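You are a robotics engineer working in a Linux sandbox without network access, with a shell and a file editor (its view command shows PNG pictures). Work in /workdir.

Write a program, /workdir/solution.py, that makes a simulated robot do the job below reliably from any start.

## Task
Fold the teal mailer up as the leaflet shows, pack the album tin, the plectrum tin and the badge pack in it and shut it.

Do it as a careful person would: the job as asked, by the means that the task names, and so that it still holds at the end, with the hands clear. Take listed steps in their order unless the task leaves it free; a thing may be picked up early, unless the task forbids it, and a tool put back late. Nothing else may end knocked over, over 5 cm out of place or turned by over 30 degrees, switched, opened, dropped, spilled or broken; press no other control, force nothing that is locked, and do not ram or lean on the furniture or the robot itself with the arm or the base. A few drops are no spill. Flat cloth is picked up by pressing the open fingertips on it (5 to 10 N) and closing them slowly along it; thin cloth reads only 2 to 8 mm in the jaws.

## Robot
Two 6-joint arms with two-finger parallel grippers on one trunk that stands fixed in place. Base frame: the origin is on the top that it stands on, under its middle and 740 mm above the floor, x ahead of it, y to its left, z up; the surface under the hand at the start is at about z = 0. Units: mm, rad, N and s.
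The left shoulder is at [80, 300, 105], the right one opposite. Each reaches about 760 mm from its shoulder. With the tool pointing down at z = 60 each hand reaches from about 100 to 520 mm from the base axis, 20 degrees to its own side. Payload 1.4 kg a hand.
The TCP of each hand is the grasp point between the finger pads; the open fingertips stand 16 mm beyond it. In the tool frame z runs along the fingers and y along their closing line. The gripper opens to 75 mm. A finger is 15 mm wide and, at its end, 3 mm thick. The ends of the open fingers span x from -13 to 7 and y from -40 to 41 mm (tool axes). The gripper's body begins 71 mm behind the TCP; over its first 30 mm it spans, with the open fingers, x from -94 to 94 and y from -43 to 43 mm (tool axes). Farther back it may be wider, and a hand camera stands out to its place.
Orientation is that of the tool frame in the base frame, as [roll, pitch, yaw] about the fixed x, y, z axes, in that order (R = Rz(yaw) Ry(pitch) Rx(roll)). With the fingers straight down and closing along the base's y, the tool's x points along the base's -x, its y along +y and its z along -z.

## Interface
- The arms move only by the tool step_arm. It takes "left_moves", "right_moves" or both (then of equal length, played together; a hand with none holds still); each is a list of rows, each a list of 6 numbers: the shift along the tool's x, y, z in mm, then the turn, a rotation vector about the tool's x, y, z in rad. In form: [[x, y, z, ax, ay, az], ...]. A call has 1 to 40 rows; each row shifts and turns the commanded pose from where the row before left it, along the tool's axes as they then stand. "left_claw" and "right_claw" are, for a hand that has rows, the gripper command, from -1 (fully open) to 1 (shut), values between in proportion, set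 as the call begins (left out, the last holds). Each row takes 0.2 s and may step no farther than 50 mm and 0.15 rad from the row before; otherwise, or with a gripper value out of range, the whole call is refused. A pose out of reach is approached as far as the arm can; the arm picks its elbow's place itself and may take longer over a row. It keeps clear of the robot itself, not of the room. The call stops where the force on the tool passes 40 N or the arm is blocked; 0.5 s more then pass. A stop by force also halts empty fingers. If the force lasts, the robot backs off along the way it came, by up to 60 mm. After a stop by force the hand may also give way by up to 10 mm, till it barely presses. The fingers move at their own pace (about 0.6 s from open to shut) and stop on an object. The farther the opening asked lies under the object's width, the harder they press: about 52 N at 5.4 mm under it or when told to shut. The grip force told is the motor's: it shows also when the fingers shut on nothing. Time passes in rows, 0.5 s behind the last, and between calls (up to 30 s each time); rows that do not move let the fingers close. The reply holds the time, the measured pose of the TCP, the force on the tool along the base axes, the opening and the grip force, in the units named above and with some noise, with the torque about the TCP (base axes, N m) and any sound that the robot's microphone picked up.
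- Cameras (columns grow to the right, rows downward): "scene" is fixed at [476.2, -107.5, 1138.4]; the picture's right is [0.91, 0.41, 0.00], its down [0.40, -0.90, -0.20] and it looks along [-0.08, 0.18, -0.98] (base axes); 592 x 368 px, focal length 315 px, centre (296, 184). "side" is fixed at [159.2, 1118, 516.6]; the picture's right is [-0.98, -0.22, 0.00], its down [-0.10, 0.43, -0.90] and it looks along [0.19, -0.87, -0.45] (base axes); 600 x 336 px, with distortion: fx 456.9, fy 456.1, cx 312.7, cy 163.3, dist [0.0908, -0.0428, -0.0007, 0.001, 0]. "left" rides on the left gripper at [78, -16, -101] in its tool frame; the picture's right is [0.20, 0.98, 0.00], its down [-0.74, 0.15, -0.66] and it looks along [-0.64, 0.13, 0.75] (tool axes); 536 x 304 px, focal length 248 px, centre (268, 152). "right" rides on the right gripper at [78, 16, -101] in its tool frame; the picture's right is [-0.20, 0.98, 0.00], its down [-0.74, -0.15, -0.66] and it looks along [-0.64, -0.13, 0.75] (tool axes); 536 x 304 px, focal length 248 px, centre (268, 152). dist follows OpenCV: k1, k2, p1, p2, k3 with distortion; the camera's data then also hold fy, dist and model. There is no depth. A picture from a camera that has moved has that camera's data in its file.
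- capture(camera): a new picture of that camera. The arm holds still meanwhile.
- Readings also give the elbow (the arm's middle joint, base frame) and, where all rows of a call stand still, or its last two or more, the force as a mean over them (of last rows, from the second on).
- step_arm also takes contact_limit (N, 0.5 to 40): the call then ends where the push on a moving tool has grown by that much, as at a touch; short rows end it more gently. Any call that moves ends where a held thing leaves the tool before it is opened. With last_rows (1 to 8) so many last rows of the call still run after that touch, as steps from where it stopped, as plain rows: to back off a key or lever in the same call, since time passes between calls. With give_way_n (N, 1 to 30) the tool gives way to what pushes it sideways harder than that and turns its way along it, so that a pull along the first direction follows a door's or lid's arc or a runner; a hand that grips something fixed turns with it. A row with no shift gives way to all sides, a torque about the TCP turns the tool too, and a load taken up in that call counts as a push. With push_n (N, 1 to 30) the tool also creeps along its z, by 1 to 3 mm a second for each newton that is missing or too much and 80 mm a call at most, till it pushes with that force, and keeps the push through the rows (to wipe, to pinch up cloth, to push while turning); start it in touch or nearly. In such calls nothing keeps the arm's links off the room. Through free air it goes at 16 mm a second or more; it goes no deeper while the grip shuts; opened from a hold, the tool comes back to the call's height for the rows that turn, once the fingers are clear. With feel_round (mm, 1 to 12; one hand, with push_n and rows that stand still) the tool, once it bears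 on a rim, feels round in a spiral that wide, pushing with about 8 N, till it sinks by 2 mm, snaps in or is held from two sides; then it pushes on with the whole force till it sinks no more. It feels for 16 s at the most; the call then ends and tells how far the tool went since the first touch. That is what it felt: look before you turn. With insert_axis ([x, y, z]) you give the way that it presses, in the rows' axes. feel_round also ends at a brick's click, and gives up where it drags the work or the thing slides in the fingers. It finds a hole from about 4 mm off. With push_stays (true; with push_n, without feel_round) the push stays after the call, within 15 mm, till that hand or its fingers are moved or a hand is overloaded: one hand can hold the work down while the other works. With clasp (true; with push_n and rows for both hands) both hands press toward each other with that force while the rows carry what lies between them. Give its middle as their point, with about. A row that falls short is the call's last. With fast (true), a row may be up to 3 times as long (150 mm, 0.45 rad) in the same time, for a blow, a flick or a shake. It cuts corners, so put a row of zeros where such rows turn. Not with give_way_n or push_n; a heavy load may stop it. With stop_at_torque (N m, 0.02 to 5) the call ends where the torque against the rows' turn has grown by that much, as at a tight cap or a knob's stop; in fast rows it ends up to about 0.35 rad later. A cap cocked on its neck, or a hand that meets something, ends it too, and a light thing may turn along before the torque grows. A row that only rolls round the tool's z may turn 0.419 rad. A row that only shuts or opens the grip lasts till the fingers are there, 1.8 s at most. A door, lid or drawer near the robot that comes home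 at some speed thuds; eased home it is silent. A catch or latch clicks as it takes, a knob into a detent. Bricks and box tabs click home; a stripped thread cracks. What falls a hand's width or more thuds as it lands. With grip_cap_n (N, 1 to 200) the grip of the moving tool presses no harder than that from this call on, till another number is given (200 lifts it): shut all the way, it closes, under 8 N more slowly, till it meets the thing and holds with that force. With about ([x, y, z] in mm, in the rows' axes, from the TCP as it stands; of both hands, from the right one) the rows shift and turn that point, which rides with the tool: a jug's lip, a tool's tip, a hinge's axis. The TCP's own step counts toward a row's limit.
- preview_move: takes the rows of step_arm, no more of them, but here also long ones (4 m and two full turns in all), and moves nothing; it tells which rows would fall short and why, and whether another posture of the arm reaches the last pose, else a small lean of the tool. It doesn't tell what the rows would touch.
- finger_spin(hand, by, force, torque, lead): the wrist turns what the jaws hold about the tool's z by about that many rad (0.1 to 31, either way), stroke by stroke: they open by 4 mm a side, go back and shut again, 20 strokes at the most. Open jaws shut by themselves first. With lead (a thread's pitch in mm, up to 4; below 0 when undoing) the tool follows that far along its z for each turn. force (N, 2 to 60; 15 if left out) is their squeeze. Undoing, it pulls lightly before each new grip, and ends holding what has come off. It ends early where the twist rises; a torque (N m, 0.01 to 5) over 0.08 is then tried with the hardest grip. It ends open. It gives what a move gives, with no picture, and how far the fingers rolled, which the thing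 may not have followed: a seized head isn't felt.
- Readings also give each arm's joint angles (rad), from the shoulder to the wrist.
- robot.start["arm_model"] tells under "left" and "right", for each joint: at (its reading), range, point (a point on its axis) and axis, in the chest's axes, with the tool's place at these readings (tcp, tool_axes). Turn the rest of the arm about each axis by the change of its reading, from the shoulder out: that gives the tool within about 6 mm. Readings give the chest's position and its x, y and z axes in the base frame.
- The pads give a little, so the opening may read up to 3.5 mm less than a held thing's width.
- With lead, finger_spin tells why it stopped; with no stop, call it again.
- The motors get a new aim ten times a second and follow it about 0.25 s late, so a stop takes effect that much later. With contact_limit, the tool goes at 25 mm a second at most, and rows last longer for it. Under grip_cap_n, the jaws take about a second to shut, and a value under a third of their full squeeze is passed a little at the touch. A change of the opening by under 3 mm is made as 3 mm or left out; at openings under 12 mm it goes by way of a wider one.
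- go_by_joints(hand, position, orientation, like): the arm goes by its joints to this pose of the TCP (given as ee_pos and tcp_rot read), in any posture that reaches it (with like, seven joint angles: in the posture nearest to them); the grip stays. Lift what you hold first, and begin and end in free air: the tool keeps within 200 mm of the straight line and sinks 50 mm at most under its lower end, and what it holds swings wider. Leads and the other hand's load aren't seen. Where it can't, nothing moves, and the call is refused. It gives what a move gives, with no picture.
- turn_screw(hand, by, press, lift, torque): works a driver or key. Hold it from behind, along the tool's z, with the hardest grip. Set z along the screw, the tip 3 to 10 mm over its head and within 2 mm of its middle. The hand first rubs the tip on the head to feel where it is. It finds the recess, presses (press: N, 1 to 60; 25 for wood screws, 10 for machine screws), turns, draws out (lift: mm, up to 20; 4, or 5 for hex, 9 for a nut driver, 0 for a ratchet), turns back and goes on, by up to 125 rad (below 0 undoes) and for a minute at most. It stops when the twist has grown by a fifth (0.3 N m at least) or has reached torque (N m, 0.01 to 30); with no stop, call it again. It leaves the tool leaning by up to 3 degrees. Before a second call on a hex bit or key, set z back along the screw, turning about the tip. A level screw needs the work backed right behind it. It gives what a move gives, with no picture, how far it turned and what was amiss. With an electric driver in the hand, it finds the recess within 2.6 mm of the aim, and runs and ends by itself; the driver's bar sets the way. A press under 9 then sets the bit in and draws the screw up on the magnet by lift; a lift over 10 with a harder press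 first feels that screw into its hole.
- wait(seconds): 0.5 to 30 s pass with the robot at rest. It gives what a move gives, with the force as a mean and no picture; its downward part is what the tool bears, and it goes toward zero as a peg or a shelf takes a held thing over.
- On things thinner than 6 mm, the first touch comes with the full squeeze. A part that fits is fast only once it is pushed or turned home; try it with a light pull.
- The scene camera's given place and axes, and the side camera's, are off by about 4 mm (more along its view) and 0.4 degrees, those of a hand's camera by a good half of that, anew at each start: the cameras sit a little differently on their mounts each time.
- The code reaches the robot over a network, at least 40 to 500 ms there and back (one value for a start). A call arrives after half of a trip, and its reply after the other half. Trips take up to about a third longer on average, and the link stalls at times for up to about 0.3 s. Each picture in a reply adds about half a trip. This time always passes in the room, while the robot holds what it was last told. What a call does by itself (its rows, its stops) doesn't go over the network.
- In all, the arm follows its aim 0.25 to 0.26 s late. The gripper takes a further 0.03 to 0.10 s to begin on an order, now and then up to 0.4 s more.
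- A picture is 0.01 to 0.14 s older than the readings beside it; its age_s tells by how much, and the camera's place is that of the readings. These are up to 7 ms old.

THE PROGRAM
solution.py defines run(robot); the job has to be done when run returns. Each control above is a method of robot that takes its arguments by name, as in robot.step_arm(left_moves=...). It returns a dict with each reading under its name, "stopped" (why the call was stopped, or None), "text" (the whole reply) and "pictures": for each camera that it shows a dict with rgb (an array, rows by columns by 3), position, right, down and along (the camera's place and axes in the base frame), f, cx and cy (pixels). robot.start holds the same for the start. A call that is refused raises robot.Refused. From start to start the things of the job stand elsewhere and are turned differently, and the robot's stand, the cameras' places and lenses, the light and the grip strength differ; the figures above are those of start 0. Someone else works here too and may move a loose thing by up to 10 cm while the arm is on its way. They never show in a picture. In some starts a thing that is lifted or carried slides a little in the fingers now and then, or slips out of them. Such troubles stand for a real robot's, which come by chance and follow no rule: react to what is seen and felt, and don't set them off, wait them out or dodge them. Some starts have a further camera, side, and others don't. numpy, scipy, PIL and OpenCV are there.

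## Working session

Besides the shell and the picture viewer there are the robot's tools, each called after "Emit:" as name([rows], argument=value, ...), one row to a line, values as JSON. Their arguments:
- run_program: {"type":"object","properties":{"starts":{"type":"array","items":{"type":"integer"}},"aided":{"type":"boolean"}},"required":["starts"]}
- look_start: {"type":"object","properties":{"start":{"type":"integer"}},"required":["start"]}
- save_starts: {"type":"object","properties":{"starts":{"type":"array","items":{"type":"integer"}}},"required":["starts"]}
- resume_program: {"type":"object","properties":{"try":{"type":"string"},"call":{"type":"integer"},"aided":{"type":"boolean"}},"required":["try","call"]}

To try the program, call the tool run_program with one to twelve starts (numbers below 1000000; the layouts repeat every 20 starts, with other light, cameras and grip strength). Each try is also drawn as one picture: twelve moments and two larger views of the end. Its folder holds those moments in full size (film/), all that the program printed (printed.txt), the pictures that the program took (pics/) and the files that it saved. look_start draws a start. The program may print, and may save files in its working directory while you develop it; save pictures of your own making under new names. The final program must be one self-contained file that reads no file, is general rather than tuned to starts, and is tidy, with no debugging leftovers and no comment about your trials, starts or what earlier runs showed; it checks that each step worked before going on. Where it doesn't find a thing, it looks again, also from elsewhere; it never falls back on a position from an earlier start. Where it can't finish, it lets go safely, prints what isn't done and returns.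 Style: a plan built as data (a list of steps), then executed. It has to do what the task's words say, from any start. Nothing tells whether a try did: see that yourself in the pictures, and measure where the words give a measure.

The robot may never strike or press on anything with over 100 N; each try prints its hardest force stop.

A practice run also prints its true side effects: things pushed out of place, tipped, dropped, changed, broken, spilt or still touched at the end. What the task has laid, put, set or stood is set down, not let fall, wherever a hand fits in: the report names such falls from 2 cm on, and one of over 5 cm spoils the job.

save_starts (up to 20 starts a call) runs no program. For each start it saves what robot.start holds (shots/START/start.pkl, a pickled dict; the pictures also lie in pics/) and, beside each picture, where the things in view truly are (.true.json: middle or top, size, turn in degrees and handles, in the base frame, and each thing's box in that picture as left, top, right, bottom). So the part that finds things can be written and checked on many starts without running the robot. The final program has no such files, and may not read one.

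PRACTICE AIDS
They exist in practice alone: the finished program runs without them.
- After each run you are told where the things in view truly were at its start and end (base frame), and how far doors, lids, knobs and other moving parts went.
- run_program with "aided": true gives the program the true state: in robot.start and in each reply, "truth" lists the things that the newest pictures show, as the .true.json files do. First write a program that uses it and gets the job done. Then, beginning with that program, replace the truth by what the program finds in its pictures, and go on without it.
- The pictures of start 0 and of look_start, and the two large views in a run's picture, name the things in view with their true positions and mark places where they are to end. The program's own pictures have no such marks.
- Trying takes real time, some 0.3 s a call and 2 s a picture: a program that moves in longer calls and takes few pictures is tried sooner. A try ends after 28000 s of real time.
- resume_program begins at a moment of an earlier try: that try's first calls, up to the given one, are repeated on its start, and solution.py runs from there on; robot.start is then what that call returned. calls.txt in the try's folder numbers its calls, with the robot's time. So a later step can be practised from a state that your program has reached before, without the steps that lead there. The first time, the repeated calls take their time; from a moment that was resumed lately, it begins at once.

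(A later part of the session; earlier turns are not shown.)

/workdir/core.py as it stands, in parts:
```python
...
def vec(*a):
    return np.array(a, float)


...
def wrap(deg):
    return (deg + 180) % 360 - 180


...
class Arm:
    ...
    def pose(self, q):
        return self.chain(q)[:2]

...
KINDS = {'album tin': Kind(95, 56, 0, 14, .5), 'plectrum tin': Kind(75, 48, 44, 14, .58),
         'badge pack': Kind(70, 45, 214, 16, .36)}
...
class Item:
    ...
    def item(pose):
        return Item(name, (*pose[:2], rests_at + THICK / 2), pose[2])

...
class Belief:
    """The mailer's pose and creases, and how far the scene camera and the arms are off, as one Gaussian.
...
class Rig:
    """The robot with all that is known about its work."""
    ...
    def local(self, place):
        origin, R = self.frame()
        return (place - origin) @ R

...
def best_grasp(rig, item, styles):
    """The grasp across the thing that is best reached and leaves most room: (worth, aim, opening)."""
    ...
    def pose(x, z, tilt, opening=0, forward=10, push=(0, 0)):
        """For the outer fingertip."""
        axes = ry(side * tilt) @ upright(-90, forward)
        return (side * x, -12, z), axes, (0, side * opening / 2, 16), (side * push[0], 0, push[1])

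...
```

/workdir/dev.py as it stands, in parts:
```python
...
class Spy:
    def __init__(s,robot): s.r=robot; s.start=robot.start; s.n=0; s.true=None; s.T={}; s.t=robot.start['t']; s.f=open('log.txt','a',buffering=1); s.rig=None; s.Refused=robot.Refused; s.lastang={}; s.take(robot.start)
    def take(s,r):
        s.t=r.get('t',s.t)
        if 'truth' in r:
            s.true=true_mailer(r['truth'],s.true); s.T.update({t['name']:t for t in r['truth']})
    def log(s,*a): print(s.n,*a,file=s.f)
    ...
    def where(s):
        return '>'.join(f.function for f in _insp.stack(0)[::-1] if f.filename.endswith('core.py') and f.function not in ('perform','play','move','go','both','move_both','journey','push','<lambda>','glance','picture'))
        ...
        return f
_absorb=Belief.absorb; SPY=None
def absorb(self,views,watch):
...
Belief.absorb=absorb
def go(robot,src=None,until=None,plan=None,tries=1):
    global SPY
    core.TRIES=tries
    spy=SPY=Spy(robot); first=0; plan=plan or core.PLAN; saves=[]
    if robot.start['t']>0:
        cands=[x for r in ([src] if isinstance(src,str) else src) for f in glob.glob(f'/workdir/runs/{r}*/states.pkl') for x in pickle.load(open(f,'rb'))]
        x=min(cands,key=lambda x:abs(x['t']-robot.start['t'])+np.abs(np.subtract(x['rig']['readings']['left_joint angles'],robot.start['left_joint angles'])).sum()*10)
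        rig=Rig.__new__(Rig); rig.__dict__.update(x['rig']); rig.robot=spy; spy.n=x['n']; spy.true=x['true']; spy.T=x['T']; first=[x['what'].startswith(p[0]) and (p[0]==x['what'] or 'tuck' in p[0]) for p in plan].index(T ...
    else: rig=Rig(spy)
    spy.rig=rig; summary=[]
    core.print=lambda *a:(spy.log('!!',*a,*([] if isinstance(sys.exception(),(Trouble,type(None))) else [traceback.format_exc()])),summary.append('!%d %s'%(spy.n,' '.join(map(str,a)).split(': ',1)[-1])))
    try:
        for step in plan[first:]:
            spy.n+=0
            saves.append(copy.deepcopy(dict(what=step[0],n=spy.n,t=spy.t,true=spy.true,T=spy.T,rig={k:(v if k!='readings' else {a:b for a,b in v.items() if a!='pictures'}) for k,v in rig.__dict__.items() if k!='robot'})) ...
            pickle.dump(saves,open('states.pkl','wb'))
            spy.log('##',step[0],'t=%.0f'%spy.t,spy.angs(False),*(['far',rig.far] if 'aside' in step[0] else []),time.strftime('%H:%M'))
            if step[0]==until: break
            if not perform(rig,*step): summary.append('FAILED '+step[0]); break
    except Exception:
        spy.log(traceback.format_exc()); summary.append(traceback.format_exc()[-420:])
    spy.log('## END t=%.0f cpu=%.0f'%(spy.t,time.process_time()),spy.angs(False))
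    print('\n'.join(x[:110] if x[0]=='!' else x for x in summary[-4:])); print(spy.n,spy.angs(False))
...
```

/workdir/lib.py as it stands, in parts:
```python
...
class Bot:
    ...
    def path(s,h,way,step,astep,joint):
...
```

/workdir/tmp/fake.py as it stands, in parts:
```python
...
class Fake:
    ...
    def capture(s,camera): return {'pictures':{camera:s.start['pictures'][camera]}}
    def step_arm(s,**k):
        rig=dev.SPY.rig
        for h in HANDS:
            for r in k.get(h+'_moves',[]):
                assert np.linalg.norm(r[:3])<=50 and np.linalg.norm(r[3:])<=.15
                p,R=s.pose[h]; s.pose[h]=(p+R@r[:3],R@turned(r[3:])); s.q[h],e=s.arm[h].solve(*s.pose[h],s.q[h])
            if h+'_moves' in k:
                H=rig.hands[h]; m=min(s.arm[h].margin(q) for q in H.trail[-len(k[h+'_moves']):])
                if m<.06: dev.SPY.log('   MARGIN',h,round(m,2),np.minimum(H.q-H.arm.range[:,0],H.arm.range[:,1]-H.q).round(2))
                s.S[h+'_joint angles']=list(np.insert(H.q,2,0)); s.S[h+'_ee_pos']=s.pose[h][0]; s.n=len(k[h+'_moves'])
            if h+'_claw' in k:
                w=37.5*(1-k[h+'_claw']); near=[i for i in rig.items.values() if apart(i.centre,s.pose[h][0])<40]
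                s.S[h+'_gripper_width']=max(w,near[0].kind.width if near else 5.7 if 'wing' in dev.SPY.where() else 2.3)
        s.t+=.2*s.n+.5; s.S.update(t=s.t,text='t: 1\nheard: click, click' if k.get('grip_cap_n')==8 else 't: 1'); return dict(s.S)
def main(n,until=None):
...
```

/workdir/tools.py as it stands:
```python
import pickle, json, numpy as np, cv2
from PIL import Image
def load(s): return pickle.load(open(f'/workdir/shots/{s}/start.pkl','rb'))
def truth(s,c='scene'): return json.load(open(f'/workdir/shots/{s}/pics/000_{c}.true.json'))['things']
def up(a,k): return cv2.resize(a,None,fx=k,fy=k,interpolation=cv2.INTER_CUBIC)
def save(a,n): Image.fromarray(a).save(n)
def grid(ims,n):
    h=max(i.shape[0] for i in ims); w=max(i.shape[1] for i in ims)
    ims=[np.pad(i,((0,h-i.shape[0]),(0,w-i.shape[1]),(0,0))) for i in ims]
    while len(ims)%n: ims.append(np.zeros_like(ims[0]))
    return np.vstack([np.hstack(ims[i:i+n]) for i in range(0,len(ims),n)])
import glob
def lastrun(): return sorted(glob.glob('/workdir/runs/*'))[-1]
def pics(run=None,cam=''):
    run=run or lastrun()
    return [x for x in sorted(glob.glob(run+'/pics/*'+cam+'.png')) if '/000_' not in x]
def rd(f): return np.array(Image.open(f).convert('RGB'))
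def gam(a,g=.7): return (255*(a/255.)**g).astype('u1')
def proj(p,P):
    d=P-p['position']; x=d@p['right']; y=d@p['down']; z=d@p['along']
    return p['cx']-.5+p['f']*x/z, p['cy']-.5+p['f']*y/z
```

```bash
cd /workdir; cat > tmp/routes.py <<'E'
import sys,time,pickle; sys.path.insert(0,'/workdir/tmp')
import fake, core, dev
from dbg import *
P=[]
_route=Rig.route
def route(rig,hand,goal,opening):
    st=copy.deepcopy({k:(v if k!='readings' else {a:b for a,b in v.items() if a!='pictures'}) for k,v in rig.__dict__.items() if k!='robot'})
    t=time.time(); path=_route(rig,hand,goal,opening); t=time.time()-t
    if len(path)>2:
        P.append((st,hand,goal,opening,dev.SPY.where()[-40:]))
        arm=rig.hands[hand].arm; pts=np.array([arm.pose(q)[0] for a,b in zip(path,path[1:]) for q in np.linspace(a,b,12)])
        line=np.linspace(pts[0],pts[-1],30)
        print(hand,dev.SPY.where()[-40:],len(path),'off %.0f'%cdist(pts,line).min(1).max(),pts.min(0).round(),pts.max(0).round(),'%.1fs'%t,flush=True)
    return path
Rig.route=route
for n in sys.argv[2:]: fake.main(int(n))
pickle.dump(P,open('/workdir/tmp/routes_%s.pkl'%sys.argv[1],'wb'))
E
(timeout 550 python tmp/routes.py a 14 0 > tmp/ra.txt 2>&1 &  timeout 550 python tmp/routes.py b 3 9 > tmp/rb.txt 2>&1; wait); cat tmp/ra.txt tmp/rb.txt | cut -c1-150
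```

```text
right calibrate>vantage 3 off 154 [113. -25.  72.] [392.  96. 154.] 0.0s
right slide>stroke>travel 3 off 91 [  47. -420.   46.] [ 276. -110.  108.] 0.3s
right fold_back>hold_down>approach>travel 6 off 181 [  98. -453.   54.] [426. -87. 213.] 8.1s
left fold_back>approach>travel 3 off 117 [297. -72.  45.] [344. 245. 192.] 0.1s
right turn_box>pinch_front>approach>travel 4 off 47 [ 174. -226.   77.] [329. -92. 139.] 0.6s
right approach>travel>make_room>go_home>travel 3 off 66 [ 199. -441.  118.] [304. -75. 166.] 0.3s
left r>hold_front>pinch_front>approach>travel 4 off 63 [194.  35. 105.] [323. 142. 169.] 0.2s
right fold_ear>sweep_finger>approach>travel 3 off 12 [ 211. -198.   80.] [ 316. -182.  120.] 0.0s
left approach>travel>make_room>go_home>travel 3 off 76 [257.  35. 119.] [336. 441. 166.] 0.2s
left approach>travel>make_room>go_home>travel 3 off 210 [263.  31. 119.] [398. 441. 320.] 0.2s
right pack>approach>travel 4 off 64 [ 216. -420.   60.] [292.  -6. 145.] 0.7s
right pack>pick>take_aim>travel 4 off 370 [ 278. -420.  103.] [545.  96. 479.] 0.3s
right pack>approach>travel 4 off 75 [ 270. -420.   59.] [474. -20. 156.] 0.8s
right pack>pick>take_aim>travel 4 off 210 [ 278. -480.  101.] [461.  -0. 327.] 0.2s
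right pack>approach>travel 4 off 60 [ 241. -420.   60.] [374. -20. 139.] 1.9s
right fold_right_wing>approach>travel 4 off 89 [ 257. -211.  119.] [477. -75. 211.] 0.3s
right tuck_in>bend_tuck>travel 4 off 90 [ 266. -177.  127.] [305. -57. 321.] 0.1s
right shut_lid>travel 4 off 60 [286. -86. 155.] [333. -21. 182.] 0.2s

405 
right calibrate>vantage 3 off 70 [201. -71.  65.] [239.  53. 102.] 0.0s
right fold_back>hold_down>approach>travel 4 off 44 [ 178. -441.   54.] [268. -92. 166.] 5.6s
left fold_back>approach>travel 3 off 47 [256. -72.  45.] [334. 245.  77.] 0.0s
right turn_box>pinch_front>approach>travel 4 off 79 [ 178. -258.   77.] [322. -92. 133.] 0.2s
right approach>travel>make_room>go_home>travel 3 off 69 [ 237. -441.  118.] [327. -66. 166.] 0.1s
left r>hold_front>pinch_front>approach>travel 3 off 14 [241.  35. 117.] [323. 142. 124.] 0.1s
right fold_ear>sweep_finger>approach>travel 3 off 37 [ 211. -208.   80.] [ 316. -182.  124.] 0.0s
left approach>travel>make_room>go_home>travel 3 off 88 [257.  35. 119.] [341. 441. 190.] 0.1s
right pack>pick>take_aim>travel 4 off 266 [ 146. -420.  103.] [478. -66. 363.] 0.3s
left approach>travel>make_room>go_home>travel 3 off 65 [263.  75. 119.] [346. 441. 166.] 0.2s
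right pack>approach>travel 4 off 143 [ 251. -436.   60.] [474. -20. 158.] 0.8s
right pack>pick>take_aim>travel 4 off 233 [ 216. -426.  103.] [388.  83. 339.] 0.2s
right pack>approach>travel 4 off 69 [ 222. -434.   60.] [326. -20. 137.] 0.3s
right pack>pick>take_aim>travel 4 off 85 [ 244. -420.  103.] [342. -20. 188.] 0.3s
right pack>approach>travel 4 off 49 [ 257. -420.   60.] [364. -20. 138.] 0.2s
right fold_right_wing>approach>travel 4 off 274 [ 257. -220.  119.] [504.  -3. 377.] 0.5s
right tuck_in>bend_tuck>travel 3 off 92 [ 302. -177.  127.] [358. -57. 298.] 0.0s
right shut_lid>travel 4 off 64 [248. -86. 155.] [326. -14. 178.] 0.1s

395 
Traceback (most recent call last):
  File "/workdir/tmp/routes.py", line 2, in <module>
    import fake, core, dev
  File "/workdir/tmp/fake.py", line 3, in <module>
    if os.path.exists('log.txt'): os.remove('log.txt')
                                  ~~~~~~~~~^^^^^^^^^^^
FileNotFoundError: [Errno 2] No such file or directory: 'log.txt'
```

```bash
cd /workdir; python - <<'E'
s=open('dev.py').read()
s=s.replace("""    def step_arm(s,**k):
        r=s.r.step_arm(**k); s.n+=1;""","""    def slipped(s,k):
        '''test only: lets the carried thing fall once per thing, to exercise the recovery'''
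        H=s.rig.hands['right']; w=s.where()
        if not (SLIPS and H.item and 'right_moves' in k and 'pack' in w and H.item.name not in s.dropped and w.endswith('approach>travel')): return None
        rows=k['right_moves']; s.dropped.add(H.item.name); i=int(s.dice.integers(len(rows)//4,len(rows)-1))
        s.r.step_arm(right_moves=rows[:i]); s.r.step_arm(right_moves=rows[i:i+1]+[[0]*6],right_claw=max(1-2*(H.opening+10)/75,-1))
        r=dict(s.r.step_arm(right_moves=[[0]*6]*3,right_claw=1)); s.n+=2; r['stopped']='emulated: the held thing left the tool'
        s.take(s.r.capture(camera='scene')); s.n+=1; s.log('   DROP',H.item.name,i,len(rows),s.things()); return r
    def things(s): return ' '.join('%s[%s|%.0f]'%(k[:5],','.join('%.0f'%x for x in s.rig.local(vec(*s.T[k]['centre']))),wrap(s.T[k]['yaw']-s.rig.belief.mean[5])) for k in KINDS if k in s.T)
    def step_arm(s,**k):
        r=s.slipped(k) or s.r.step_arm(**k); s.n+=1;""")
s=s.replace("s.lastang={}; s.take(robot.start)","s.lastang={}; s.take(robot.start); s.dropped=set(); s.dice=np.random.default_rng(int(abs(sum(robot.start['right_ee_pos']))*10))")
s=s.replace("_absorb=Belief.absorb; SPY=None","_absorb=Belief.absorb; SPY=None; SLIPS=False")
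s=s.replace("""def go(robot,src=None,until=None,plan=None,tries=1):
    global SPY
""","""def go(robot,src=None,until=None,plan=None,tries=1,slips=False):
    global SPY,SLIPS
    SLIPS=slips
""")
s+='''
_pick=core.pick
def pick(rig,name,styles):
    SPY.log('   PICK',name,len(styles),SPY.things()); return _pick(rig,name,styles)
core.pick=pick
_take_aim=core.take_aim
def take_aim(rig,name,styles):
    aim,op=_take_aim(rig,name,styles); it=rig.items[name]
    SPY.log('   AIM',name,rig.local(it.centre).round(),round(wrap(it.yaw-rig.belief.mean[5])),'worth %.0f'%core.best_grasp(rig,it,styles)[0],SPY.things()); return aim,op
core.take_aim=take_aim
'''
open('dev.py','w').write(s)
E
cat > solution.py <<'E'
import sys; sys.path.insert(0,'/workdir')
import dev
def run(robot): dev.go(robot,src='063_',tries=3,slips=True)
E
timeout 400 python tmp/fake.py "" 14 | tail -5; tail -30 /tmp/dry/log.txt | cut -c1-160; python - <<'E'
import json,glob
f=glob.glob('/workdir/shots/0/pics/*scene.true.json')[0]; print([t for t in json.load(open(f)) if 'tin' in t['name']][:1] if isinstance(json.load(open(f)),list) else list(json.load(open(f)).items())[:2])
E
```

```text
405 
372 ## fold the right wing t=552  17:04
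373 approach>travel  r[178,92,134] e[0,0,-0] F[0,-1,-1] w5.7/0 
376 fold_right_wing  r[73,24,134] e[-0,0,-0] F[0,-1,-1] 
377 fold_right_wing  l[-58,30,117] e[0,0,0] F[1,0,1] r[74,-5,94] e[0,0,0] F[0,-1,-1] 
378 fold_right_wing  l[-58,26,114] e[-0,0,-0] F[1,0,1] r[143,-15,119] e[-0,-0,-0] F[0,-1,-1] 
380 ## tuck the flap in t=564  17:04
381 bend_tuck>travel  r[25,-12,232] e[-0,-0,-0] F[0,-1,-1] w75.0/0 
382 bend_tuck  r[25,-23,125] e[-0,-0,0] F[0,-1,-1] 
383 bend_tuck  r[25,-16,123] e[-0,-0,-0] F[0,-1,-1] w71.0/0 
384 bend_tuck  r[25,-13,120] e[-0,-0,0] F[0,-1,-1] w63.0/0 
385 bend_tuck  r[25,-10,118] e[-0,0,-0] F[0,-1,-1] w55.0/0 
386 bend_tuck  r[25,-6,116] e[-0,-0,0] F[0,-1,-1] w47.0/0 
387 bend_tuck  r[25,-3,116] e[-0,0,-0] F[0,-1,-1] w39.0/0 
388 tilt_lid  l[-58,16,100] e[-0,-0,-0] F[1,0,1] r[25,-12,93] e[0,-0,0] F[0,-1,-1] 
389 tuck_in  r[25,-12,98] e[-0,-0,0] F[0,-1,-1] w62.0/0 
390 tuck_in  r[62,-25,143] e[-0,0,0] F[0,-1,-1] 
391 tilt_lid  l[-58,14,96] e[0,-0,0] F[1,0,1] 
393 ## shut the lid t=581  17:04
394 travel  r[16,-5,160] e[-0,-0,-0] F[0,-1,-1] 
395 travel  r[45,-1,143] e[-0,0,0] F[0,-1,-1] w2.3/0 
396 shut_lid  r[45,-16,107] e[-0,-0,-0] F[0,-1,-1] 
397 shut_lid  l[-58,15,100] e[0,-0,0] F[1,0,1] w24.0/0 
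398 shut_lid  l[-117,19,101] e[-0,0,-0] F[1,0,1] 
399 go_home>travel  l[-463,-55,150] e[0,-0,-0] F[1,0,1] w75.0/0 
400 shut_lid  r[45,-23,76] e[-0,0,-0] F[0,-1,-1] 
401 shut_lid  r[140,-20,150] e[-0,0,-0] F[0,-1,-1] 
403 ## take the hands away t=603  17:04
404 go_home>travel  l[-463,-55,150] e[0,-0,-0] F[1,0,1] w75.0/0 
405 go_home>travel  r[423,-55,150] e[-0,-0,-0] F[0,-1,-1] w75.0/0 
405 ## END t=608 cpu=36 
[('time_s', 0.0), ('things', [{'name': 'teal mailer', 'centre': [213.0, 84.0, 2.0], 'size': [196.0, 118.0, 3.0], 'yaw': -88.0, 'tilt': 0, 'foot_top_z': [0.0, 3.0], 'box': [228, 141, 279, 200]}, {'name': 'album tin', 'centre': [390.0, -226.0, 8.0], 'size': [95.0, 56.0, 16.0], 'yaw': -145.0, 'tilt': 0, 'foot_top_z': [0.0, 16.0], 'box': [246, 259, 276, 280]}, {'name': 'teal mailer inside', 'top': [217.0, 84.0, 3.0], 'size': [152.0, 91.0], 'yaw': -88.0}, {'name': 'plectrum tin', 'centre': [542.0, -287.0, 8.0], 'size': [75.0, 48.0, 16.0], 'yaw': -101.0, 'tilt': 0, 'foot_top_z': [0.0, 16.0], 'box': [282, 292, 306, 319]}, {'name': 'badge pack', 'centre': [487.0, -135.0, 8.0], 'size': [70.0, 45.0, 16.0], 'yaw': 1.0, 'tilt': 0, 'foot_top_z': [0.0, 16.0], 'box': [286, 247, 309, 267]}, {'name': 'teal mailer left lid wing', 'centre': [398.0, 205.0, 2.0], 'handles': [[408.0, 234.0, 2.0]], 'moves': 'turns', 'axis': [1.0, 0.04, 0.0], 'pivot': [397.0, 178.0, 2.0], 'now': 0.0, 'shut_open': [90.0, 0.0], 'box': [297, 151, 323, 172]}, {'name': 'teal mailer left back ear', 'centre': [302.0, 209.0, 2.0], 'handles': [[298.0, 229.0, 2.0]], 'moves': 'turns', 'axis': [1.0, 0.04, 0.0], 'pivot': [305.0, 182.0, 2.0], 'now': 0.0, 'shut_open': [90.0, 0.0], 'box': [279, 141, 298, 160]}, {'name': 'teal mailer left inner wall', 'centre': [205.0, 298.0, 2.0], 'handles': [[204.0, 326.0, 2.0]], 'moves':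 'turns', 'axis': [1.0, 0.04, 0.0], 'pivot': [206.0, 262.0, 2.0], 'now': 0.0, 'shut_open': [90.0, 0.0], 'box': [259, 107, 292, 133]}, {'name': 'teal mailer left wall top', 'centre': [206.0, 259.0, 2.0], 'moves': 'turns', 'axis': [1.0, 0.04, 0.0], 'pivot': [206.0, 255.0, 2.0], 'now': 0.0, 'shut_open': [90.0, 0.0], 'box': [258, 123, 286, 134]}, {'name': 'teal mailer lid', 'centre': [402.0, 91.0, 2.0], 'moves': 'turns', 'axis': [0.04, -1.0, 0.0], 'pivot': [344.0, 89.0, 2.0], 'now': -0.0, 'shut_open': [90.0, 0.0], 'box': [278, 162, 324, 217]}, {'name': 'teal mailer left outer wall', 'centre': [208.0, 219.0, 2.0], 'moves': 'turns', 'axis': [1.0, 0.04, 0.0], 'pivot': [209.0, 182.0, 2.0], 'now': -0.0, 'shut_open': [90.0, 0.0], 'box': [250, 124, 286, 152]}, {'name': 'teal mailer tuck flap', 'centre': [492.0, 94.0, 2.0], 'handles': [[517.0, 95.0, 2.0]], 'moves': 'turns', 'axis': [0.04, -1.0, 0.0], 'pivot': [459.0, 93.0, 2.0], 'now': -0.0, 'shut_open': [90.0, 0.0], 'box': [308, 174, 339, 221]}, {'name': 'teal mailer back wall', 'centre': [308.0, 87.0, 2.0], 'moves': 'turns', 'axis': [0.04, -1.0, 0.0], 'pivot': [272.0, 86.0, 2.0], 'now': -0.0, 'shut_open': [90.0, 0.0], 'box': [258, 153, 296, 207]}, {'name': 'teal mailer right inner wall', 'centre': [220.0, -130.0, 2.0], 'handles': [[221.0, -158.0, 2.0]], 'moves': 'turns', 'axis': [-1.0, -0.04, 0.0], 'pivot': [219.0, -94.0, 2.0], 'now': 0.0, 'shut_open': [90.0, 0.0], 'box': [212, 209, 248, 239]}, {'name': 'teal mailer right lid wing', 'centre': [406.0, -23.0, 2.0], 'handles': [[418.0, -52.0, 2.0]], 'moves': 'turns', 'axis': [-1.0, -0.04, 0.0], 'pivot': [403.0, 4.0, 2.0], 'now': 0.0, 'shut_open': [90.0, 0.0], 'box': [277, 205, 305, 230]}, {'name': 'teal mailer right wall top', 'centre': [219.0, -91.0, 2.0], 'moves': 'turns', 'axis':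 [-1.0, -0.04, 0.0], 'pivot': [219.0, -87.0, 2.0], 'now': 0.0, 'shut_open': [90.0, 0.0], 'box': [220, 207, 249, 221]}])]
```

Emit:
run_program(starts=[240,241,242,243,244,245,246,247,248,249,253,257], aided=true)

```text
start 240: the program ran to its end; ended at 1027 s after 568 calls; force stops 0; side effects: none; picture: runs/071_start240/film.png
truly, at the start (base frame, mm): teal mailer middle [213.0, 84.0, 2.0], turned -88.0 degrees; album tin middle [390.0, -226.0, 8.0], turned -145.0 degrees; teal mailer inside top [217.0, 84.0, 3.0], turned -88.0 degrees; plectrum tin middle [542.0, -287.0, 8.0], turned -101.0 degrees; badge pack middle [487.0, -135.0, 8.0], turned 1.0 degrees; teal mailer left lid wing middle [398.0, 205.0, 2.0], turned to 0.0 degrees (shut 90.0, open 0.0); teal mailer left back ear middle [302.0, 209.0, 2.0], turned to 0.0 degrees (shut 90.0, open 0.0); teal mailer left inner wall middle [205.0, 298.0, 2.0], turned to 0.0 degrees (shut 90.0, open 0.0); teal mailer left wall top middle [206.0, 259.0, 2.0], turned to 0.0 degrees (shut 90.0, open 0.0); teal mailer lid middle [402.0, 91.0, 2.0], turned to -0.0 degrees (shut 90.0, open 0.0); teal mailer left outer wall middle [208.0, 219.0, 2.0], turned to -0.0 degrees (shut 90.0, open 0.0); teal mailer tuck flap middle [492.0, 94.0, 2.0], turned to -0.0 degrees (shut 90.0, open 0.0); teal mailer back wall middle [308.0, 87.0, 2.0], turned to -0.0 degrees (shut 90.0, open 0.0); teal mailer right inner wall middle [220.0, -130.0, 2.0], turned to 0.0 degrees (shut 90.0, open 0.0); teal mailer right lid wing middle [406.0, -23.0, 2.0], turned to 0.0 degrees (shut 90.0, open 0.0); teal mailer right wall top middle [219.0, -91.0, 2.0], turned to 0.0 degrees (shut 90.0, open 0.0)
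truly, at the end (base frame, mm): teal mailer middle [332.0, -26.0, 2.0], turned -85.0 degrees; album tin middle [340.0, -28.0, 11.0], turned 5.0 degrees; teal mailer inside top [336.0, -26.0, 3.0], turned -85.0 degrees; plectrum tin middle [345.0, -25.0, 27.0], turned 5.0 degrees; badge pack middle [340.0, -27.0, 43.0], turned 5.0 degrees; teal mailer right wall top middle [340.0, -121.0, 75.0], turned to 80.3 degrees (shut 90.0, open 0.0); teal mailer right front ear middle [307.0, -124.0, 37.0], turned to 89.5 degrees (shut 90.0, open 0.0); teal mailer right outer wall middle [340.0, -124.0, 38.0], turned to 89.7 degrees (shut 90.0, open 0.0); teal mailer right inner wall middle [340.0, -117.0, 40.0], turned to 99.0 degrees (shut 90.0, open 0.0); teal mailer right lid wing middle [341.0, -113.0, 45.0], turned to 89.2 degrees (shut 90.0, open 0.0); mailer leaflet middle [629.0, 505.0, 133.0], turned -90.0 degrees; teal mailer right back ear middle [372.0, -118.0, 36.0], turned to 89.5 degrees (shut 90.0, open 0.0); teal mailer left wall top middle [324.0, 69.0, 75.0], turned to 80.1 degrees (shut 90.0, open 0.0); teal mailer left outer wall middle [324.0, 72.0, 38.0], turned to 89.7 degrees (shut 90.0, open 0.0); teal mailer left front ear middle [291.0, 66.0, 37.0], turned to 89.5 degrees (shut 90.0, open 0.0); teal mailer left inner wall middle [325.0, 65.0, 40.0], turned to 99.3 degrees (shut 90.0, open 0.0)
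truly, parts that move: teal mailer left lid wing turns from 90 (shut) to 0 (open) degrees: 0 at the start, -3.8 to 172 on the way, 103.2 at the end; teal mailer left back ear turns from 90 (shut) to 0 (open) degrees: 0 at the start, -34.9 to 160.7 on the way, 89.5 at the end; teal mailer left inner wall turns from 90 (shut) to 0 (open) degrees: 0 at the start, -0.2 to 111.4 on the way, 99.3 at the end; teal mailer left wall top turns from 90 (shut) to 0 (open) degrees: 0 at the start, 0 to 98.3 on the way, 80.1 at the end; teal mailer lid turns from 90 (shut) to 0 (open) degrees: -0 at the start, -1.7 to 91.3 on the way, 91.3 at the end; teal mailer left outer wall turns from 90 (shut) to 0 (open) degrees: -0 at the start, -0.1 to 90.3 on the way, 89.7 at the end; teal mailer tuck flap turns from 90 (shut) to 0 (open) degrees: -0 at the start, -0 to 120.5 on the way, 88.4 at the end; teal mailer back wall turns from 90 (shut) to 0 (open) degrees: -0 at the start, -0.1 to 150.7 on the way, 91 at the end
!404 emulated: the held thing left the tool.
!450 emulated: the held thing left the tool.
!483 emulated: the held thing left the tool.
568 F=89 B=91 L=91 T=88 lFE=90 lBE=90 lWg=103 lO=90 lW=80 lI=99 rFE=90 rBE=90 rWg=89 rO=90 rW=80 rI=99 @332,-26,0,-85

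start 241: the program ran to its end; ended at 1168 s after 611 calls; force stops 0; side effects: mo box front is still touched; picture: runs/071_start241/film.png
truly, at the start (base frame, mm): teal mailer middle [294.0, 111.0, 2.0], turned 75.0 degrees; album tin middle [399.0, -215.0, 8.0], turned 30.0 degrees; teal mailer inside top [290.0, 112.0, 3.0], turned 75.0 degrees; plectrum tin middle [449.0, -325.0, 8.0], turned 87.0 degrees; badge pack middle [525.0, -218.0, 8.0], turned 129.0 degrees; teal mailer right inner wall middle [348.0, 318.0, 2.0], turned to 0.0 degrees (shut 90.0, open 0.0); teal mailer right wall top middle [338.0, 280.0, 2.0], turned to 0.0 degrees (shut 90.0, open 0.0); teal mailer right outer wall middle [328.0, 241.0, 2.0], turned to -0.0 degrees (shut 90.0, open 0.0); teal mailer right front ear middle [416.0, 204.0, 2.0], turned to -0.0 degrees (shut 90.0, open 0.0); teal mailer right back ear middle [233.0, 252.0, 2.0], turned to 0.0 degrees (shut 90.0, open 0.0); teal mailer front wall middle [386.0, 87.0, 2.0], turned to 0.0 degrees (shut 90.0, open 0.0); teal mailer back wall middle [201.0, 135.0, 2.0], turned to -0.0 degrees (shut 90.0, open 0.0); teal mailer left inner wall middle [240.0, -96.0, 2.0], turned to 0.0 degrees (shut 90.0, open 0.0); teal mailer right lid wing middle [140.0, 269.0, 2.0], turned to 0.0 degrees (shut 90.0, open 0.0); teal mailer left front ear middle [354.0, -30.0, 2.0], turned to -0.0 degrees (shut 90.0, open 0.0); teal mailer left wall top middle [250.0, -58.0, 2.0], turned to 0.0 degrees (shut 90.0, open 0.0)
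truly, at the end (base frame, mm): teal mailer middle [319.0, -11.0, 2.0], turned -87.0 degrees; album tin middle [496.0, -415.0, 8.0], turned 0.0 degrees; teal mailer inside top [323.0, -11.0, 3.0], turned -87.0 degrees; plectrum tin middle [397.0, -415.0, 8.0], turned 0.0 degrees; badge pack middle [301.0, -417.0, 8.0], turned 179.0 degrees; teal mailer left front ear middle [278.0, 84.0, 39.0], turned to 85.3 degrees (shut 90.0, open 0.0); teal mailer front wall middle [257.0, -15.0, 38.0], turned to 85.2 degrees (shut 90.0, open 0.0); teal mailer right wall top middle [329.0, -179.0, 31.0], turned to 33.9 degrees (shut 90.0, open 0.0); teal mailer right inner wall middle [328.0, -159.0, 62.0], turned to 72.5 degrees (shut 90.0, open 0.0); teal mailer right outer wall middle [327.0, -143.0, 15.0], turned to 21.5 degrees (shut 90.0, open 0.0); teal mailer left outer wall middle [311.0, 124.0, 2.0], turned to 0.0 degrees (shut 90.0, open 0.0); teal mailer right front ear middle [290.0, -110.0, 39.0], turned to 85.4 degrees (shut 90.0, open 0.0); teal mailer back wall middle [381.0, -7.0, 38.0], turned to 85.4 degrees (shut 90.0, open 0.0); teal mailer left back ear middle [372.0, 114.0, 37.0], turned to 3.4 degrees (shut 90.0, open 0.0); teal mailer right back ear middle [362.0, -111.0, 39.0], turned to 73.6 degrees (shut 90.0, open 0.0); teal mailer left wall top middle [309.0, 164.0, 2.0], turned to 0.8 degrees (shut 90.0, open 0.0)
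truly, parts that move: teal mailer right inner wall turns from 90 (shut) to 0 (open) degrees: 0 at the start, -0.1 to 121.4 on the way, 72.5 at the end; teal mailer right wall top turns from 90 (shut) to 0 (open) degrees: 0 at the start, 0 to 63.9 on the way, 33.9 at the end; teal mailer right outer wall turns from 90 (shut) to 0 (open) degrees: -0 at the start, -0.3 to 90.4 on the way, 21.5 at the end; teal mailer right front ear turns from 90 (shut) to 0 (open) degrees: -0 at the start, -35 to 164.3 on the way, 85.4 at the end; teal mailer right back ear turns from 90 (shut) to 0 (open) degrees: 0 at the start, -70 to 140.6 on the way, 73.6 at the end; teal mailer front wall turns from 90 (shut) to 0 (open) degrees: 0 at the start, -0.1 to 149.5 on the way, 85.2 at the end; teal mailer back wall turns from 90 (shut) to 0 (open) degrees: -0 at the start, -0 to 160.3 on the way, 85.4 at the end; teal mailer left inner wall turns from 90 (shut) to 0 (open) degrees: 0 at the start, 0 to 0.9 on the way, 0.7 at the end
!463 the tabs of the right wall did not click.
!565 the tabs of the right wall did not click.
!611 the mailer does not stay put.
FAILED roll the right wall
611 F=85 B=85 T=23 lFE=85 lBE=3 rFE=85 rBE=74 rWg=-6 rO=22 rW=34 rI=72 @319,-11,0,-87

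start 242: the program ran to its end; ended at 797 s after 488 calls; force stops 0; side effects: mo badges was dropped, not set down; badge pack was let fall 10 cm into its place; picture: runs/071_start242/film.png
truly, at the start (base frame, mm): teal mailer middle [416.0, 39.0, 2.0], turned -93.0 degrees; album tin middle [189.0, -181.0, 8.0], turned 125.0 degrees; teal mailer inside top [420.0, 39.0, 3.0], turned -93.0 degrees; plectrum tin middle [548.0, -227.0, 8.0], turned -93.0 degrees; badge pack middle [302.0, -261.0, 8.0], turned 136.0 degrees; teal mailer left inner wall middle [426.0, 253.0, 2.0], turned to 0.0 degrees (shut 90.0, open 0.0); teal mailer left wall top middle [424.0, 214.0, 2.0], turned to 0.0 degrees (shut 90.0, open 0.0); teal mailer left outer wall middle [423.0, 174.0, 2.0], turned to -0.0 degrees (shut 90.0, open 0.0); teal mailer right inner wall middle [406.0, -175.0, 2.0], turned to 0.0 degrees (shut 90.0, open 0.0); teal mailer left front ear middle [328.0, 165.0, 2.0], turned to -0.0 degrees (shut 90.0, open 0.0); teal mailer right wall top middle [408.0, -135.0, 2.0], turned to 0.0 degrees (shut 90.0, open 0.0); teal mailer left back ear middle [516.0, 156.0, 2.0], turned to 0.0 degrees (shut 90.0, open 0.0); teal mailer right outer wall middle [410.0, -96.0, 2.0], turned to -0.0 degrees (shut 90.0, open 0.0); teal mailer right front ear middle [316.0, -78.0, 2.0], turned to -0.0 degrees (shut 90.0, open 0.0); teal mailer right back ear middle [504.0, -87.0, 2.0], turned to 0.0 degrees (shut 90.0, open 0.0); teal mailer left lid wing middle [611.0, 144.0, 2.0], turned to 0.0 degrees (shut 90.0, open 0.0)
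truly, at the end (base frame, mm): teal mailer middle [313.0, -26.0, 2.0], turned -90.0 degrees; album tin middle [322.0, -24.0, 11.0], turned 1.0 degrees; teal mailer inside top [317.0, -26.0, 3.0], turned -90.0 degrees; plectrum tin middle [323.0, -27.0, 27.0], turned -179.0 degrees; badge pack middle [186.0, -78.0, 8.0], turned -114.0 degrees; teal mailer right lid wing middle [373.0, -141.0, 132.0], turned to 1.1 degrees (shut 90.0, open 0.0); teal mailer right wall top middle [312.0, -121.0, 75.0], turned to 80.2 degrees (shut 90.0, open 0.0); teal mailer right outer wall middle [312.0, -124.0, 38.0], turned to 89.7 degrees (shut 90.0, open 0.0); teal mailer right front ear middle [279.0, -121.0, 37.0], turned to 89.5 degrees (shut 90.0, open 0.0); teal mailer right inner wall middle [312.0, -117.0, 40.0], turned to 99.1 degrees (shut 90.0, open 0.0); teal mailer right back ear middle [345.0, -121.0, 37.0], turned to 89.5 degrees (shut 90.0, open 0.0); teal mailer left lid wing middle [374.0, 88.0, 132.0], turned to 0.1 degrees (shut 90.0, open 0.0); mailer leaflet middle [629.0, 505.0, 133.0], turned -90.0 degrees; teal mailer left wall top middle [313.0, 69.0, 75.0], turned to 80.2 degrees (shut 90.0, open 0.0); teal mailer left outer wall middle [313.0, 73.0, 38.0], turned to 89.7 degrees (shut 90.0, open 0.0); teal mailer left front ear middle [280.0, 69.0, 37.0], turned to 89.5 degrees (shut 90.0, open 0.0)
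truly, parts that move: teal mailer left inner wall turns from 90 (shut) to 0 (open) degrees: 0 at the start, 0 to 101.6 on the way, 99.2 at the end; teal mailer left wall top turns from 90 (shut) to 0 (open) degrees: 0 at the start, 0 to 98.8 on the way, 80.2 at the end; teal mailer left outer wall turns from 90 (shut) to 0 (open) degrees: -0 at the start, -0.1 to 90.3 on the way, 89.7 at the end; teal mailer right inner wall turns from 90 (shut) to 0 (open) degrees: 0 at the start, -0.1 to 112.3 on the way, 99.1 at the end; teal mailer left front ear turns from 90 (shut) to 0 (open) degrees: -0 at the start, -37 to 170.1 on the way, 89.5 at the end; teal mailer right wall top turns from 90 (shut) to 0 (open) degrees: 0 at the start, 0 to 96.6 on the way, 80.2 at the end; teal mailer left back ear turns from 90 (shut) to 0 (open) degrees: 0 at the start, -39.9 to 171.9 on the way, 89.5 at the end; teal mailer right outer wall turns from 90 (shut) to 0 (open) degrees: -0 at the start, -0 to 90.3 on the way, 89.7 at the end
!470 there is no room for the right hand.
!479 there is no room for the right hand.
!488 there is no room for the right hand.
FAILED pack the badge pack
488 F=89 B=89 T=17 lFE=90 lBE=90 lO=90 lW=80 lI=99 rFE=90 rBE=90 rO=90 rW=80 rI=99 @313,-26,0,-90

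start 243: the program ran to its end; ended at 862 s after 455 calls; force stops 0; side effects: mo picks is still touched; picture: runs/071_start243/film.png
truly, at the start (base frame, mm): teal mailer middle [217.0, 71.0, 2.0], turned -27.0 degrees; album tin middle [269.0, -165.0, 8.0], turned 141.0 degrees; teal mailer inside top [219.0, 75.0, 3.0], turned -27.0 degrees; plectrum tin middle [581.0, -293.0, 8.0], turned 93.0 degrees; badge pack middle [459.0, -163.0, 8.0], turned -82.0 degrees; teal mailer tuck flap middle [346.0, 319.0, 2.0], turned to -0.0 degrees (shut 90.0, open 0.0); teal mailer right lid wing middle [406.0, 186.0, 2.0], turned to 0.0 degrees (shut 90.0, open 0.0); teal mailer lid middle [304.0, 239.0, 2.0], turned to -0.0 degrees (shut 90.0, open 0.0); teal mailer back wall middle [261.0, 156.0, 2.0], turned to -0.0 degrees (shut 90.0, open 0.0); teal mailer left lid wing middle [203.0, 292.0, 2.0], turned to 0.0 degrees (shut 90.0, open 0.0); teal mailer right back ear middle [368.0, 99.0, 2.0], turned to 0.0 degrees (shut 90.0, open 0.0); mailer leaflet middle [629.0, 455.0, 133.0], turned -90.0 degrees; teal mailer right front ear middle [281.0, -68.0, 2.0], turned to -0.0 degrees (shut 90.0, open 0.0); teal mailer left back ear middle [153.0, 211.0, 2.0], turned to 0.0 degrees (shut 90.0, open 0.0); teal mailer right inner wall middle [407.0, -27.0, 2.0], turned to 0.0 degrees (shut 90.0, open 0.0); teal mailer right wall top middle [372.0, -9.0, 2.0], turned to 0.0 degrees (shut 90.0, open 0.0)
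truly, at the end (base frame, mm): teal mailer middle [315.0, -32.0, 2.0], turned -88.0 degrees; album tin middle [324.0, -32.0, 11.0], turned -179.0 degrees; teal mailer inside top [319.0, -32.0, 3.0], turned -88.0 degrees; plectrum tin middle [122.0, -177.0, 50.0], turned 41.0 degrees; badge pack middle [370.0, -426.0, 8.0], turned -1.0 degrees; teal mailer right front ear middle [286.0, -128.0, 37.0], turned to 89.5 degrees (shut 90.0, open 0.0); teal mailer front wall middle [255.0, -34.0, 38.0], turned to 89.0 degrees (shut 90.0, open 0.0); teal mailer right wall top middle [319.0, -127.0, 75.0], turned to 80.8 degrees (shut 90.0, open 0.0); teal mailer right outer wall middle [319.0, -130.0, 38.0], turned to 89.7 degrees (shut 90.0, open 0.0); teal mailer right inner wall middle [318.0, -123.0, 40.0], turned to 98.5 degrees (shut 90.0, open 0.0); teal mailer right back ear middle [352.0, -125.0, 37.0], turned to 89.5 degrees (shut 90.0, open 0.0); teal mailer right lid wing middle [383.0, -143.0, 132.0], turned to -1.4 degrees (shut 90.0, open 0.0); teal mailer left front ear middle [278.0, 62.0, 37.0], turned to 89.5 degrees (shut 90.0, open 0.0); teal mailer back wall middle [374.0, -29.0, 38.0], turned to 89.1 degrees (shut 90.0, open 0.0); teal mailer lid middle [377.0, -29.0, 132.0], turned to -1.5 degrees (shut 90.0, open 0.0); teal mailer left inner wall middle [311.0, 60.0, 40.0], turned to 98.4 degrees (shut 90.0, open 0.0)
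truly, parts that move: teal mailer tuck flap turns from 90 (shut) to 0 (open) degrees: -0 at the start, -0 to 45.5 on the way, 19.5 at the end; teal mailer right lid wing turns from 90 (shut) to 0 (open) degrees: 0 at the start, -1.5 to 1.1 on the way, -1.4 at the end; teal mailer lid turns from 90 (shut) to 0 (open) degrees: -0 at the start, -2.8 to 8.9 on the way, -1.5 at the end; teal mailer back wall turns from 90 (shut) to 0 (open) degrees: -0 at the start, -0 to 152.1 on the way, 89.1 at the end; teal mailer left lid wing turns from 90 (shut) to 0 (open) degrees: 0 at the start, -6.2 to 0.2 on the way, -6.1 at the end; teal mailer right back ear turns from 90 (shut) to 0 (open) degrees: 0 at the start, -40.4 to 171.9 on the way, 89.5 at the end; teal mailer right front ear turns from 90 (shut) to 0 (open) degrees: -0 at the start, -42.2 to 170.9 on the way, 89.5 at the end; teal mailer left back ear turns from 90 (shut) to 0 (open) degrees: 0 at the start, -40.4 to 154.3 on the way, 89.5 at the end
!447 the right hand cannot reach [ 490. -420.   47.].
!451 the right hand cannot put down what it holds.
!455 the right hand cannot put down what it holds.
FAILED pack the plectrum tin
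455 F=89 B=89 L=-2 T=20 lFE=90 lBE=90 lWg=-6 lO=90 lW=81 lI=98 rFE=90 rBE=90 rO=90 rW=81 rI=98 @315,-32,0,-88

start 244: the program ran to its end; ended at 1008 s after 590 calls; force stops 0; side effects: mo badges was dropped, not set down; badge pack was let fall 8 cm into its place; picture: runs/071_start244/film.png
truly, at the start (base frame, mm): teal mailer middle [173.0, 106.0, 2.0], turned -122.0 degrees; album tin middle [178.0, -232.0, 8.0], turned -84.0 degrees; teal mailer inside top [177.0, 104.0, 3.0], turned -122.0 degrees; plectrum tin middle [440.0, -322.0, 8.0], turned 26.0 degrees; badge pack middle [312.0, -217.0, 8.0], turned 167.0 degrees; teal mailer left inner wall middle [286.0, 288.0, 2.0], turned to 0.0 degrees (shut 90.0, open 0.0); teal mailer left wall top middle [265.0, 255.0, 2.0], turned to 0.0 degrees (shut 90.0, open 0.0); teal mailer left back ear middle [317.0, 160.0, 2.0], turned to 0.0 degrees (shut 90.0, open 0.0); teal mailer left outer wall middle [244.0, 221.0, 2.0], turned to -0.0 degrees (shut 90.0, open 0.0); teal mailer left lid wing middle [394.0, 104.0, 2.0], turned to 0.0 degrees (shut 90.0, open 0.0); teal mailer right lid wing middle [274.0, -91.0, 2.0], turned to 0.0 degrees (shut 90.0, open 0.0); teal mailer left front ear middle [157.0, 259.0, 2.0], turned to -0.0 degrees (shut 90.0, open 0.0); teal mailer tuck flap middle [411.0, -41.0, 2.0], turned to -0.0 degrees (shut 90.0, open 0.0); teal mailer back wall middle [255.0, 56.0, 2.0], turned to -0.0 degrees (shut 90.0, open 0.0); mailer leaflet middle [629.0, 505.0, 133.0], turned -90.0 degrees; teal mailer lid middle [334.0, 6.0, 2.0], turned to -0.0 degrees (shut 90.0, open 0.0)
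truly, at the end (base frame, mm): teal mailer middle [315.0, -26.0, 2.0], turned -91.0 degrees; album tin middle [325.0, -28.0, 11.0], turned 180.0 degrees; teal mailer inside top [319.0, -26.0, 3.0], turned -91.0 degrees; plectrum tin middle [324.0, -28.0, 27.0], turned -1.0 degrees; badge pack middle [267.0, -30.0, 38.0], turned -52.0 degrees; teal mailer right lid wing middle [376.0, -141.0, 132.0], turned to 1.1 degrees (shut 90.0, open 0.0); teal mailer right wall top middle [314.0, -121.0, 75.0], turned to 80.2 degrees (shut 90.0, open 0.0); teal mailer right outer wall middle [314.0, -124.0, 38.0], turned to 89.7 degrees (shut 90.0, open 0.0); teal mailer right front ear middle [281.0, -121.0, 37.0], turned to 89.5 degrees (shut 90.0, open 0.0); teal mailer right inner wall middle [314.0, -117.0, 40.0], turned to 99.1 degrees (shut 90.0, open 0.0); teal mailer right back ear middle [347.0, -122.0, 37.0], turned to 89.5 degrees (shut 90.0, open 0.0); teal mailer lid middle [378.0, -27.0, 132.0], turned to -1.5 degrees (shut 90.0, open 0.0); teal mailer tuck flap middle [370.0, -27.0, 220.0], turned to 20.7 degrees (shut 90.0, open 0.0); teal mailer front wall middle [256.0, -25.0, 38.0], turned to 89.0 degrees (shut 90.0, open 0.0); teal mailer back wall middle [375.0, -27.0, 38.0], turned to 89.1 degrees (shut 90.0, open 0.0); teal mailer left wall top middle [317.0, 69.0, 75.0], turned to 81.2 degrees (shut 90.0, open 0.0)
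truly, parts that move: teal mailer left inner wall turns from 90 (shut) to 0 (open) degrees: 0 at the start, -0.1 to 104.9 on the way, 98.1 at the end; teal mailer left wall top turns from 90 (shut) to 0 (open) degrees: 0 at the start, 0 to 98.2 on the way, 81.2 at the end; teal mailer left back ear turns from 90 (shut) to 0 (open) degrees: 0 at the start, -31.7 to 154 on the way, 89.5 at the end; teal mailer left outer wall turns from 90 (shut) to 0 (open) degrees: -0 at the start, -0.6 to 89.8 on the way, 89.7 at the end; teal mailer left lid wing turns from 90 (shut) to 0 (open) degrees: 0 at the start, -2.9 to 0.2 on the way, -2.9 at the end; teal mailer right lid wing turns from 90 (shut) to 0 (open) degrees: 0 at the start, 0 to 1.2 on the way, 1.1 at the end; teal mailer left front ear turns from 90 (shut) to 0 (open) degrees: -0 at the start, -30.3 to 170.1 on the way, 89.5 at the end; teal mailer tuck flap turns from 90 (shut) to 0 (open) degrees: -0 at the start, -0 to 52.5 on the way, 20.7 at the end
!540 the badge pack is not to be seen.
!565 the badge pack is not to be seen.
!590 the badge pack is not to be seen.
FAILED pack the badge pack
590 F=89 B=89 L=-2 T=21 lFE=90 lBE=90 lWg=-3 lO=90 lW=81 lI=98 rFE=90 rBE=90 rO=90 rW=80 rI=99 @315,-26,0,-91

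start 245: the program ran to its end; ended at 742 s after 478 calls; force stops 0; side effects: mo picks on the floor; mo picks was dropped, not set down; picture: runs/071_start245/film.png
truly, at the start (base frame, mm): teal mailer middle [342.0, 38.0, 2.0], turned -79.0 degrees; album tin middle [323.0, -285.0, 8.0], turned -149.0 degrees; teal mailer inside top [346.0, 39.0, 3.0], turned -79.0 degrees; plectrum tin middle [446.0, -351.0, 8.0], turned 43.0 degrees; badge pack middle [560.0, -186.0, 8.0], turned -127.0 degrees; teal mailer left inner wall middle [300.0, 248.0, 2.0], turned to 0.0 degrees (shut 90.0, open 0.0); teal mailer left back ear middle [410.0, 176.0, 2.0], turned to 0.0 degrees (shut 90.0, open 0.0); teal mailer left wall top middle [308.0, 210.0, 2.0], turned to 0.0 degrees (shut 90.0, open 0.0); teal mailer right inner wall middle [385.0, -172.0, 2.0], turned to 0.0 degrees (shut 90.0, open 0.0); teal mailer left outer wall middle [315.0, 171.0, 2.0], turned to -0.0 degrees (shut 90.0, open 0.0); teal mailer left lid wing middle [505.0, 188.0, 2.0], turned to 0.0 degrees (shut 90.0, open 0.0); teal mailer right wall top middle [377.0, -133.0, 2.0], turned to 0.0 degrees (shut 90.0, open 0.0); teal mailer right outer wall middle [369.0, -94.0, 2.0], turned to -0.0 degrees (shut 90.0, open 0.0); teal mailer left front ear middle [226.0, 139.0, 2.0], turned to -0.0 degrees (shut 90.0, open 0.0); teal mailer right front ear middle [274.0, -99.0, 2.0], turned to -0.0 degrees (shut 90.0, open 0.0); teal mailer back wall middle [436.0, 57.0, 2.0], turned to -0.0 degrees (shut 90.0, open 0.0)
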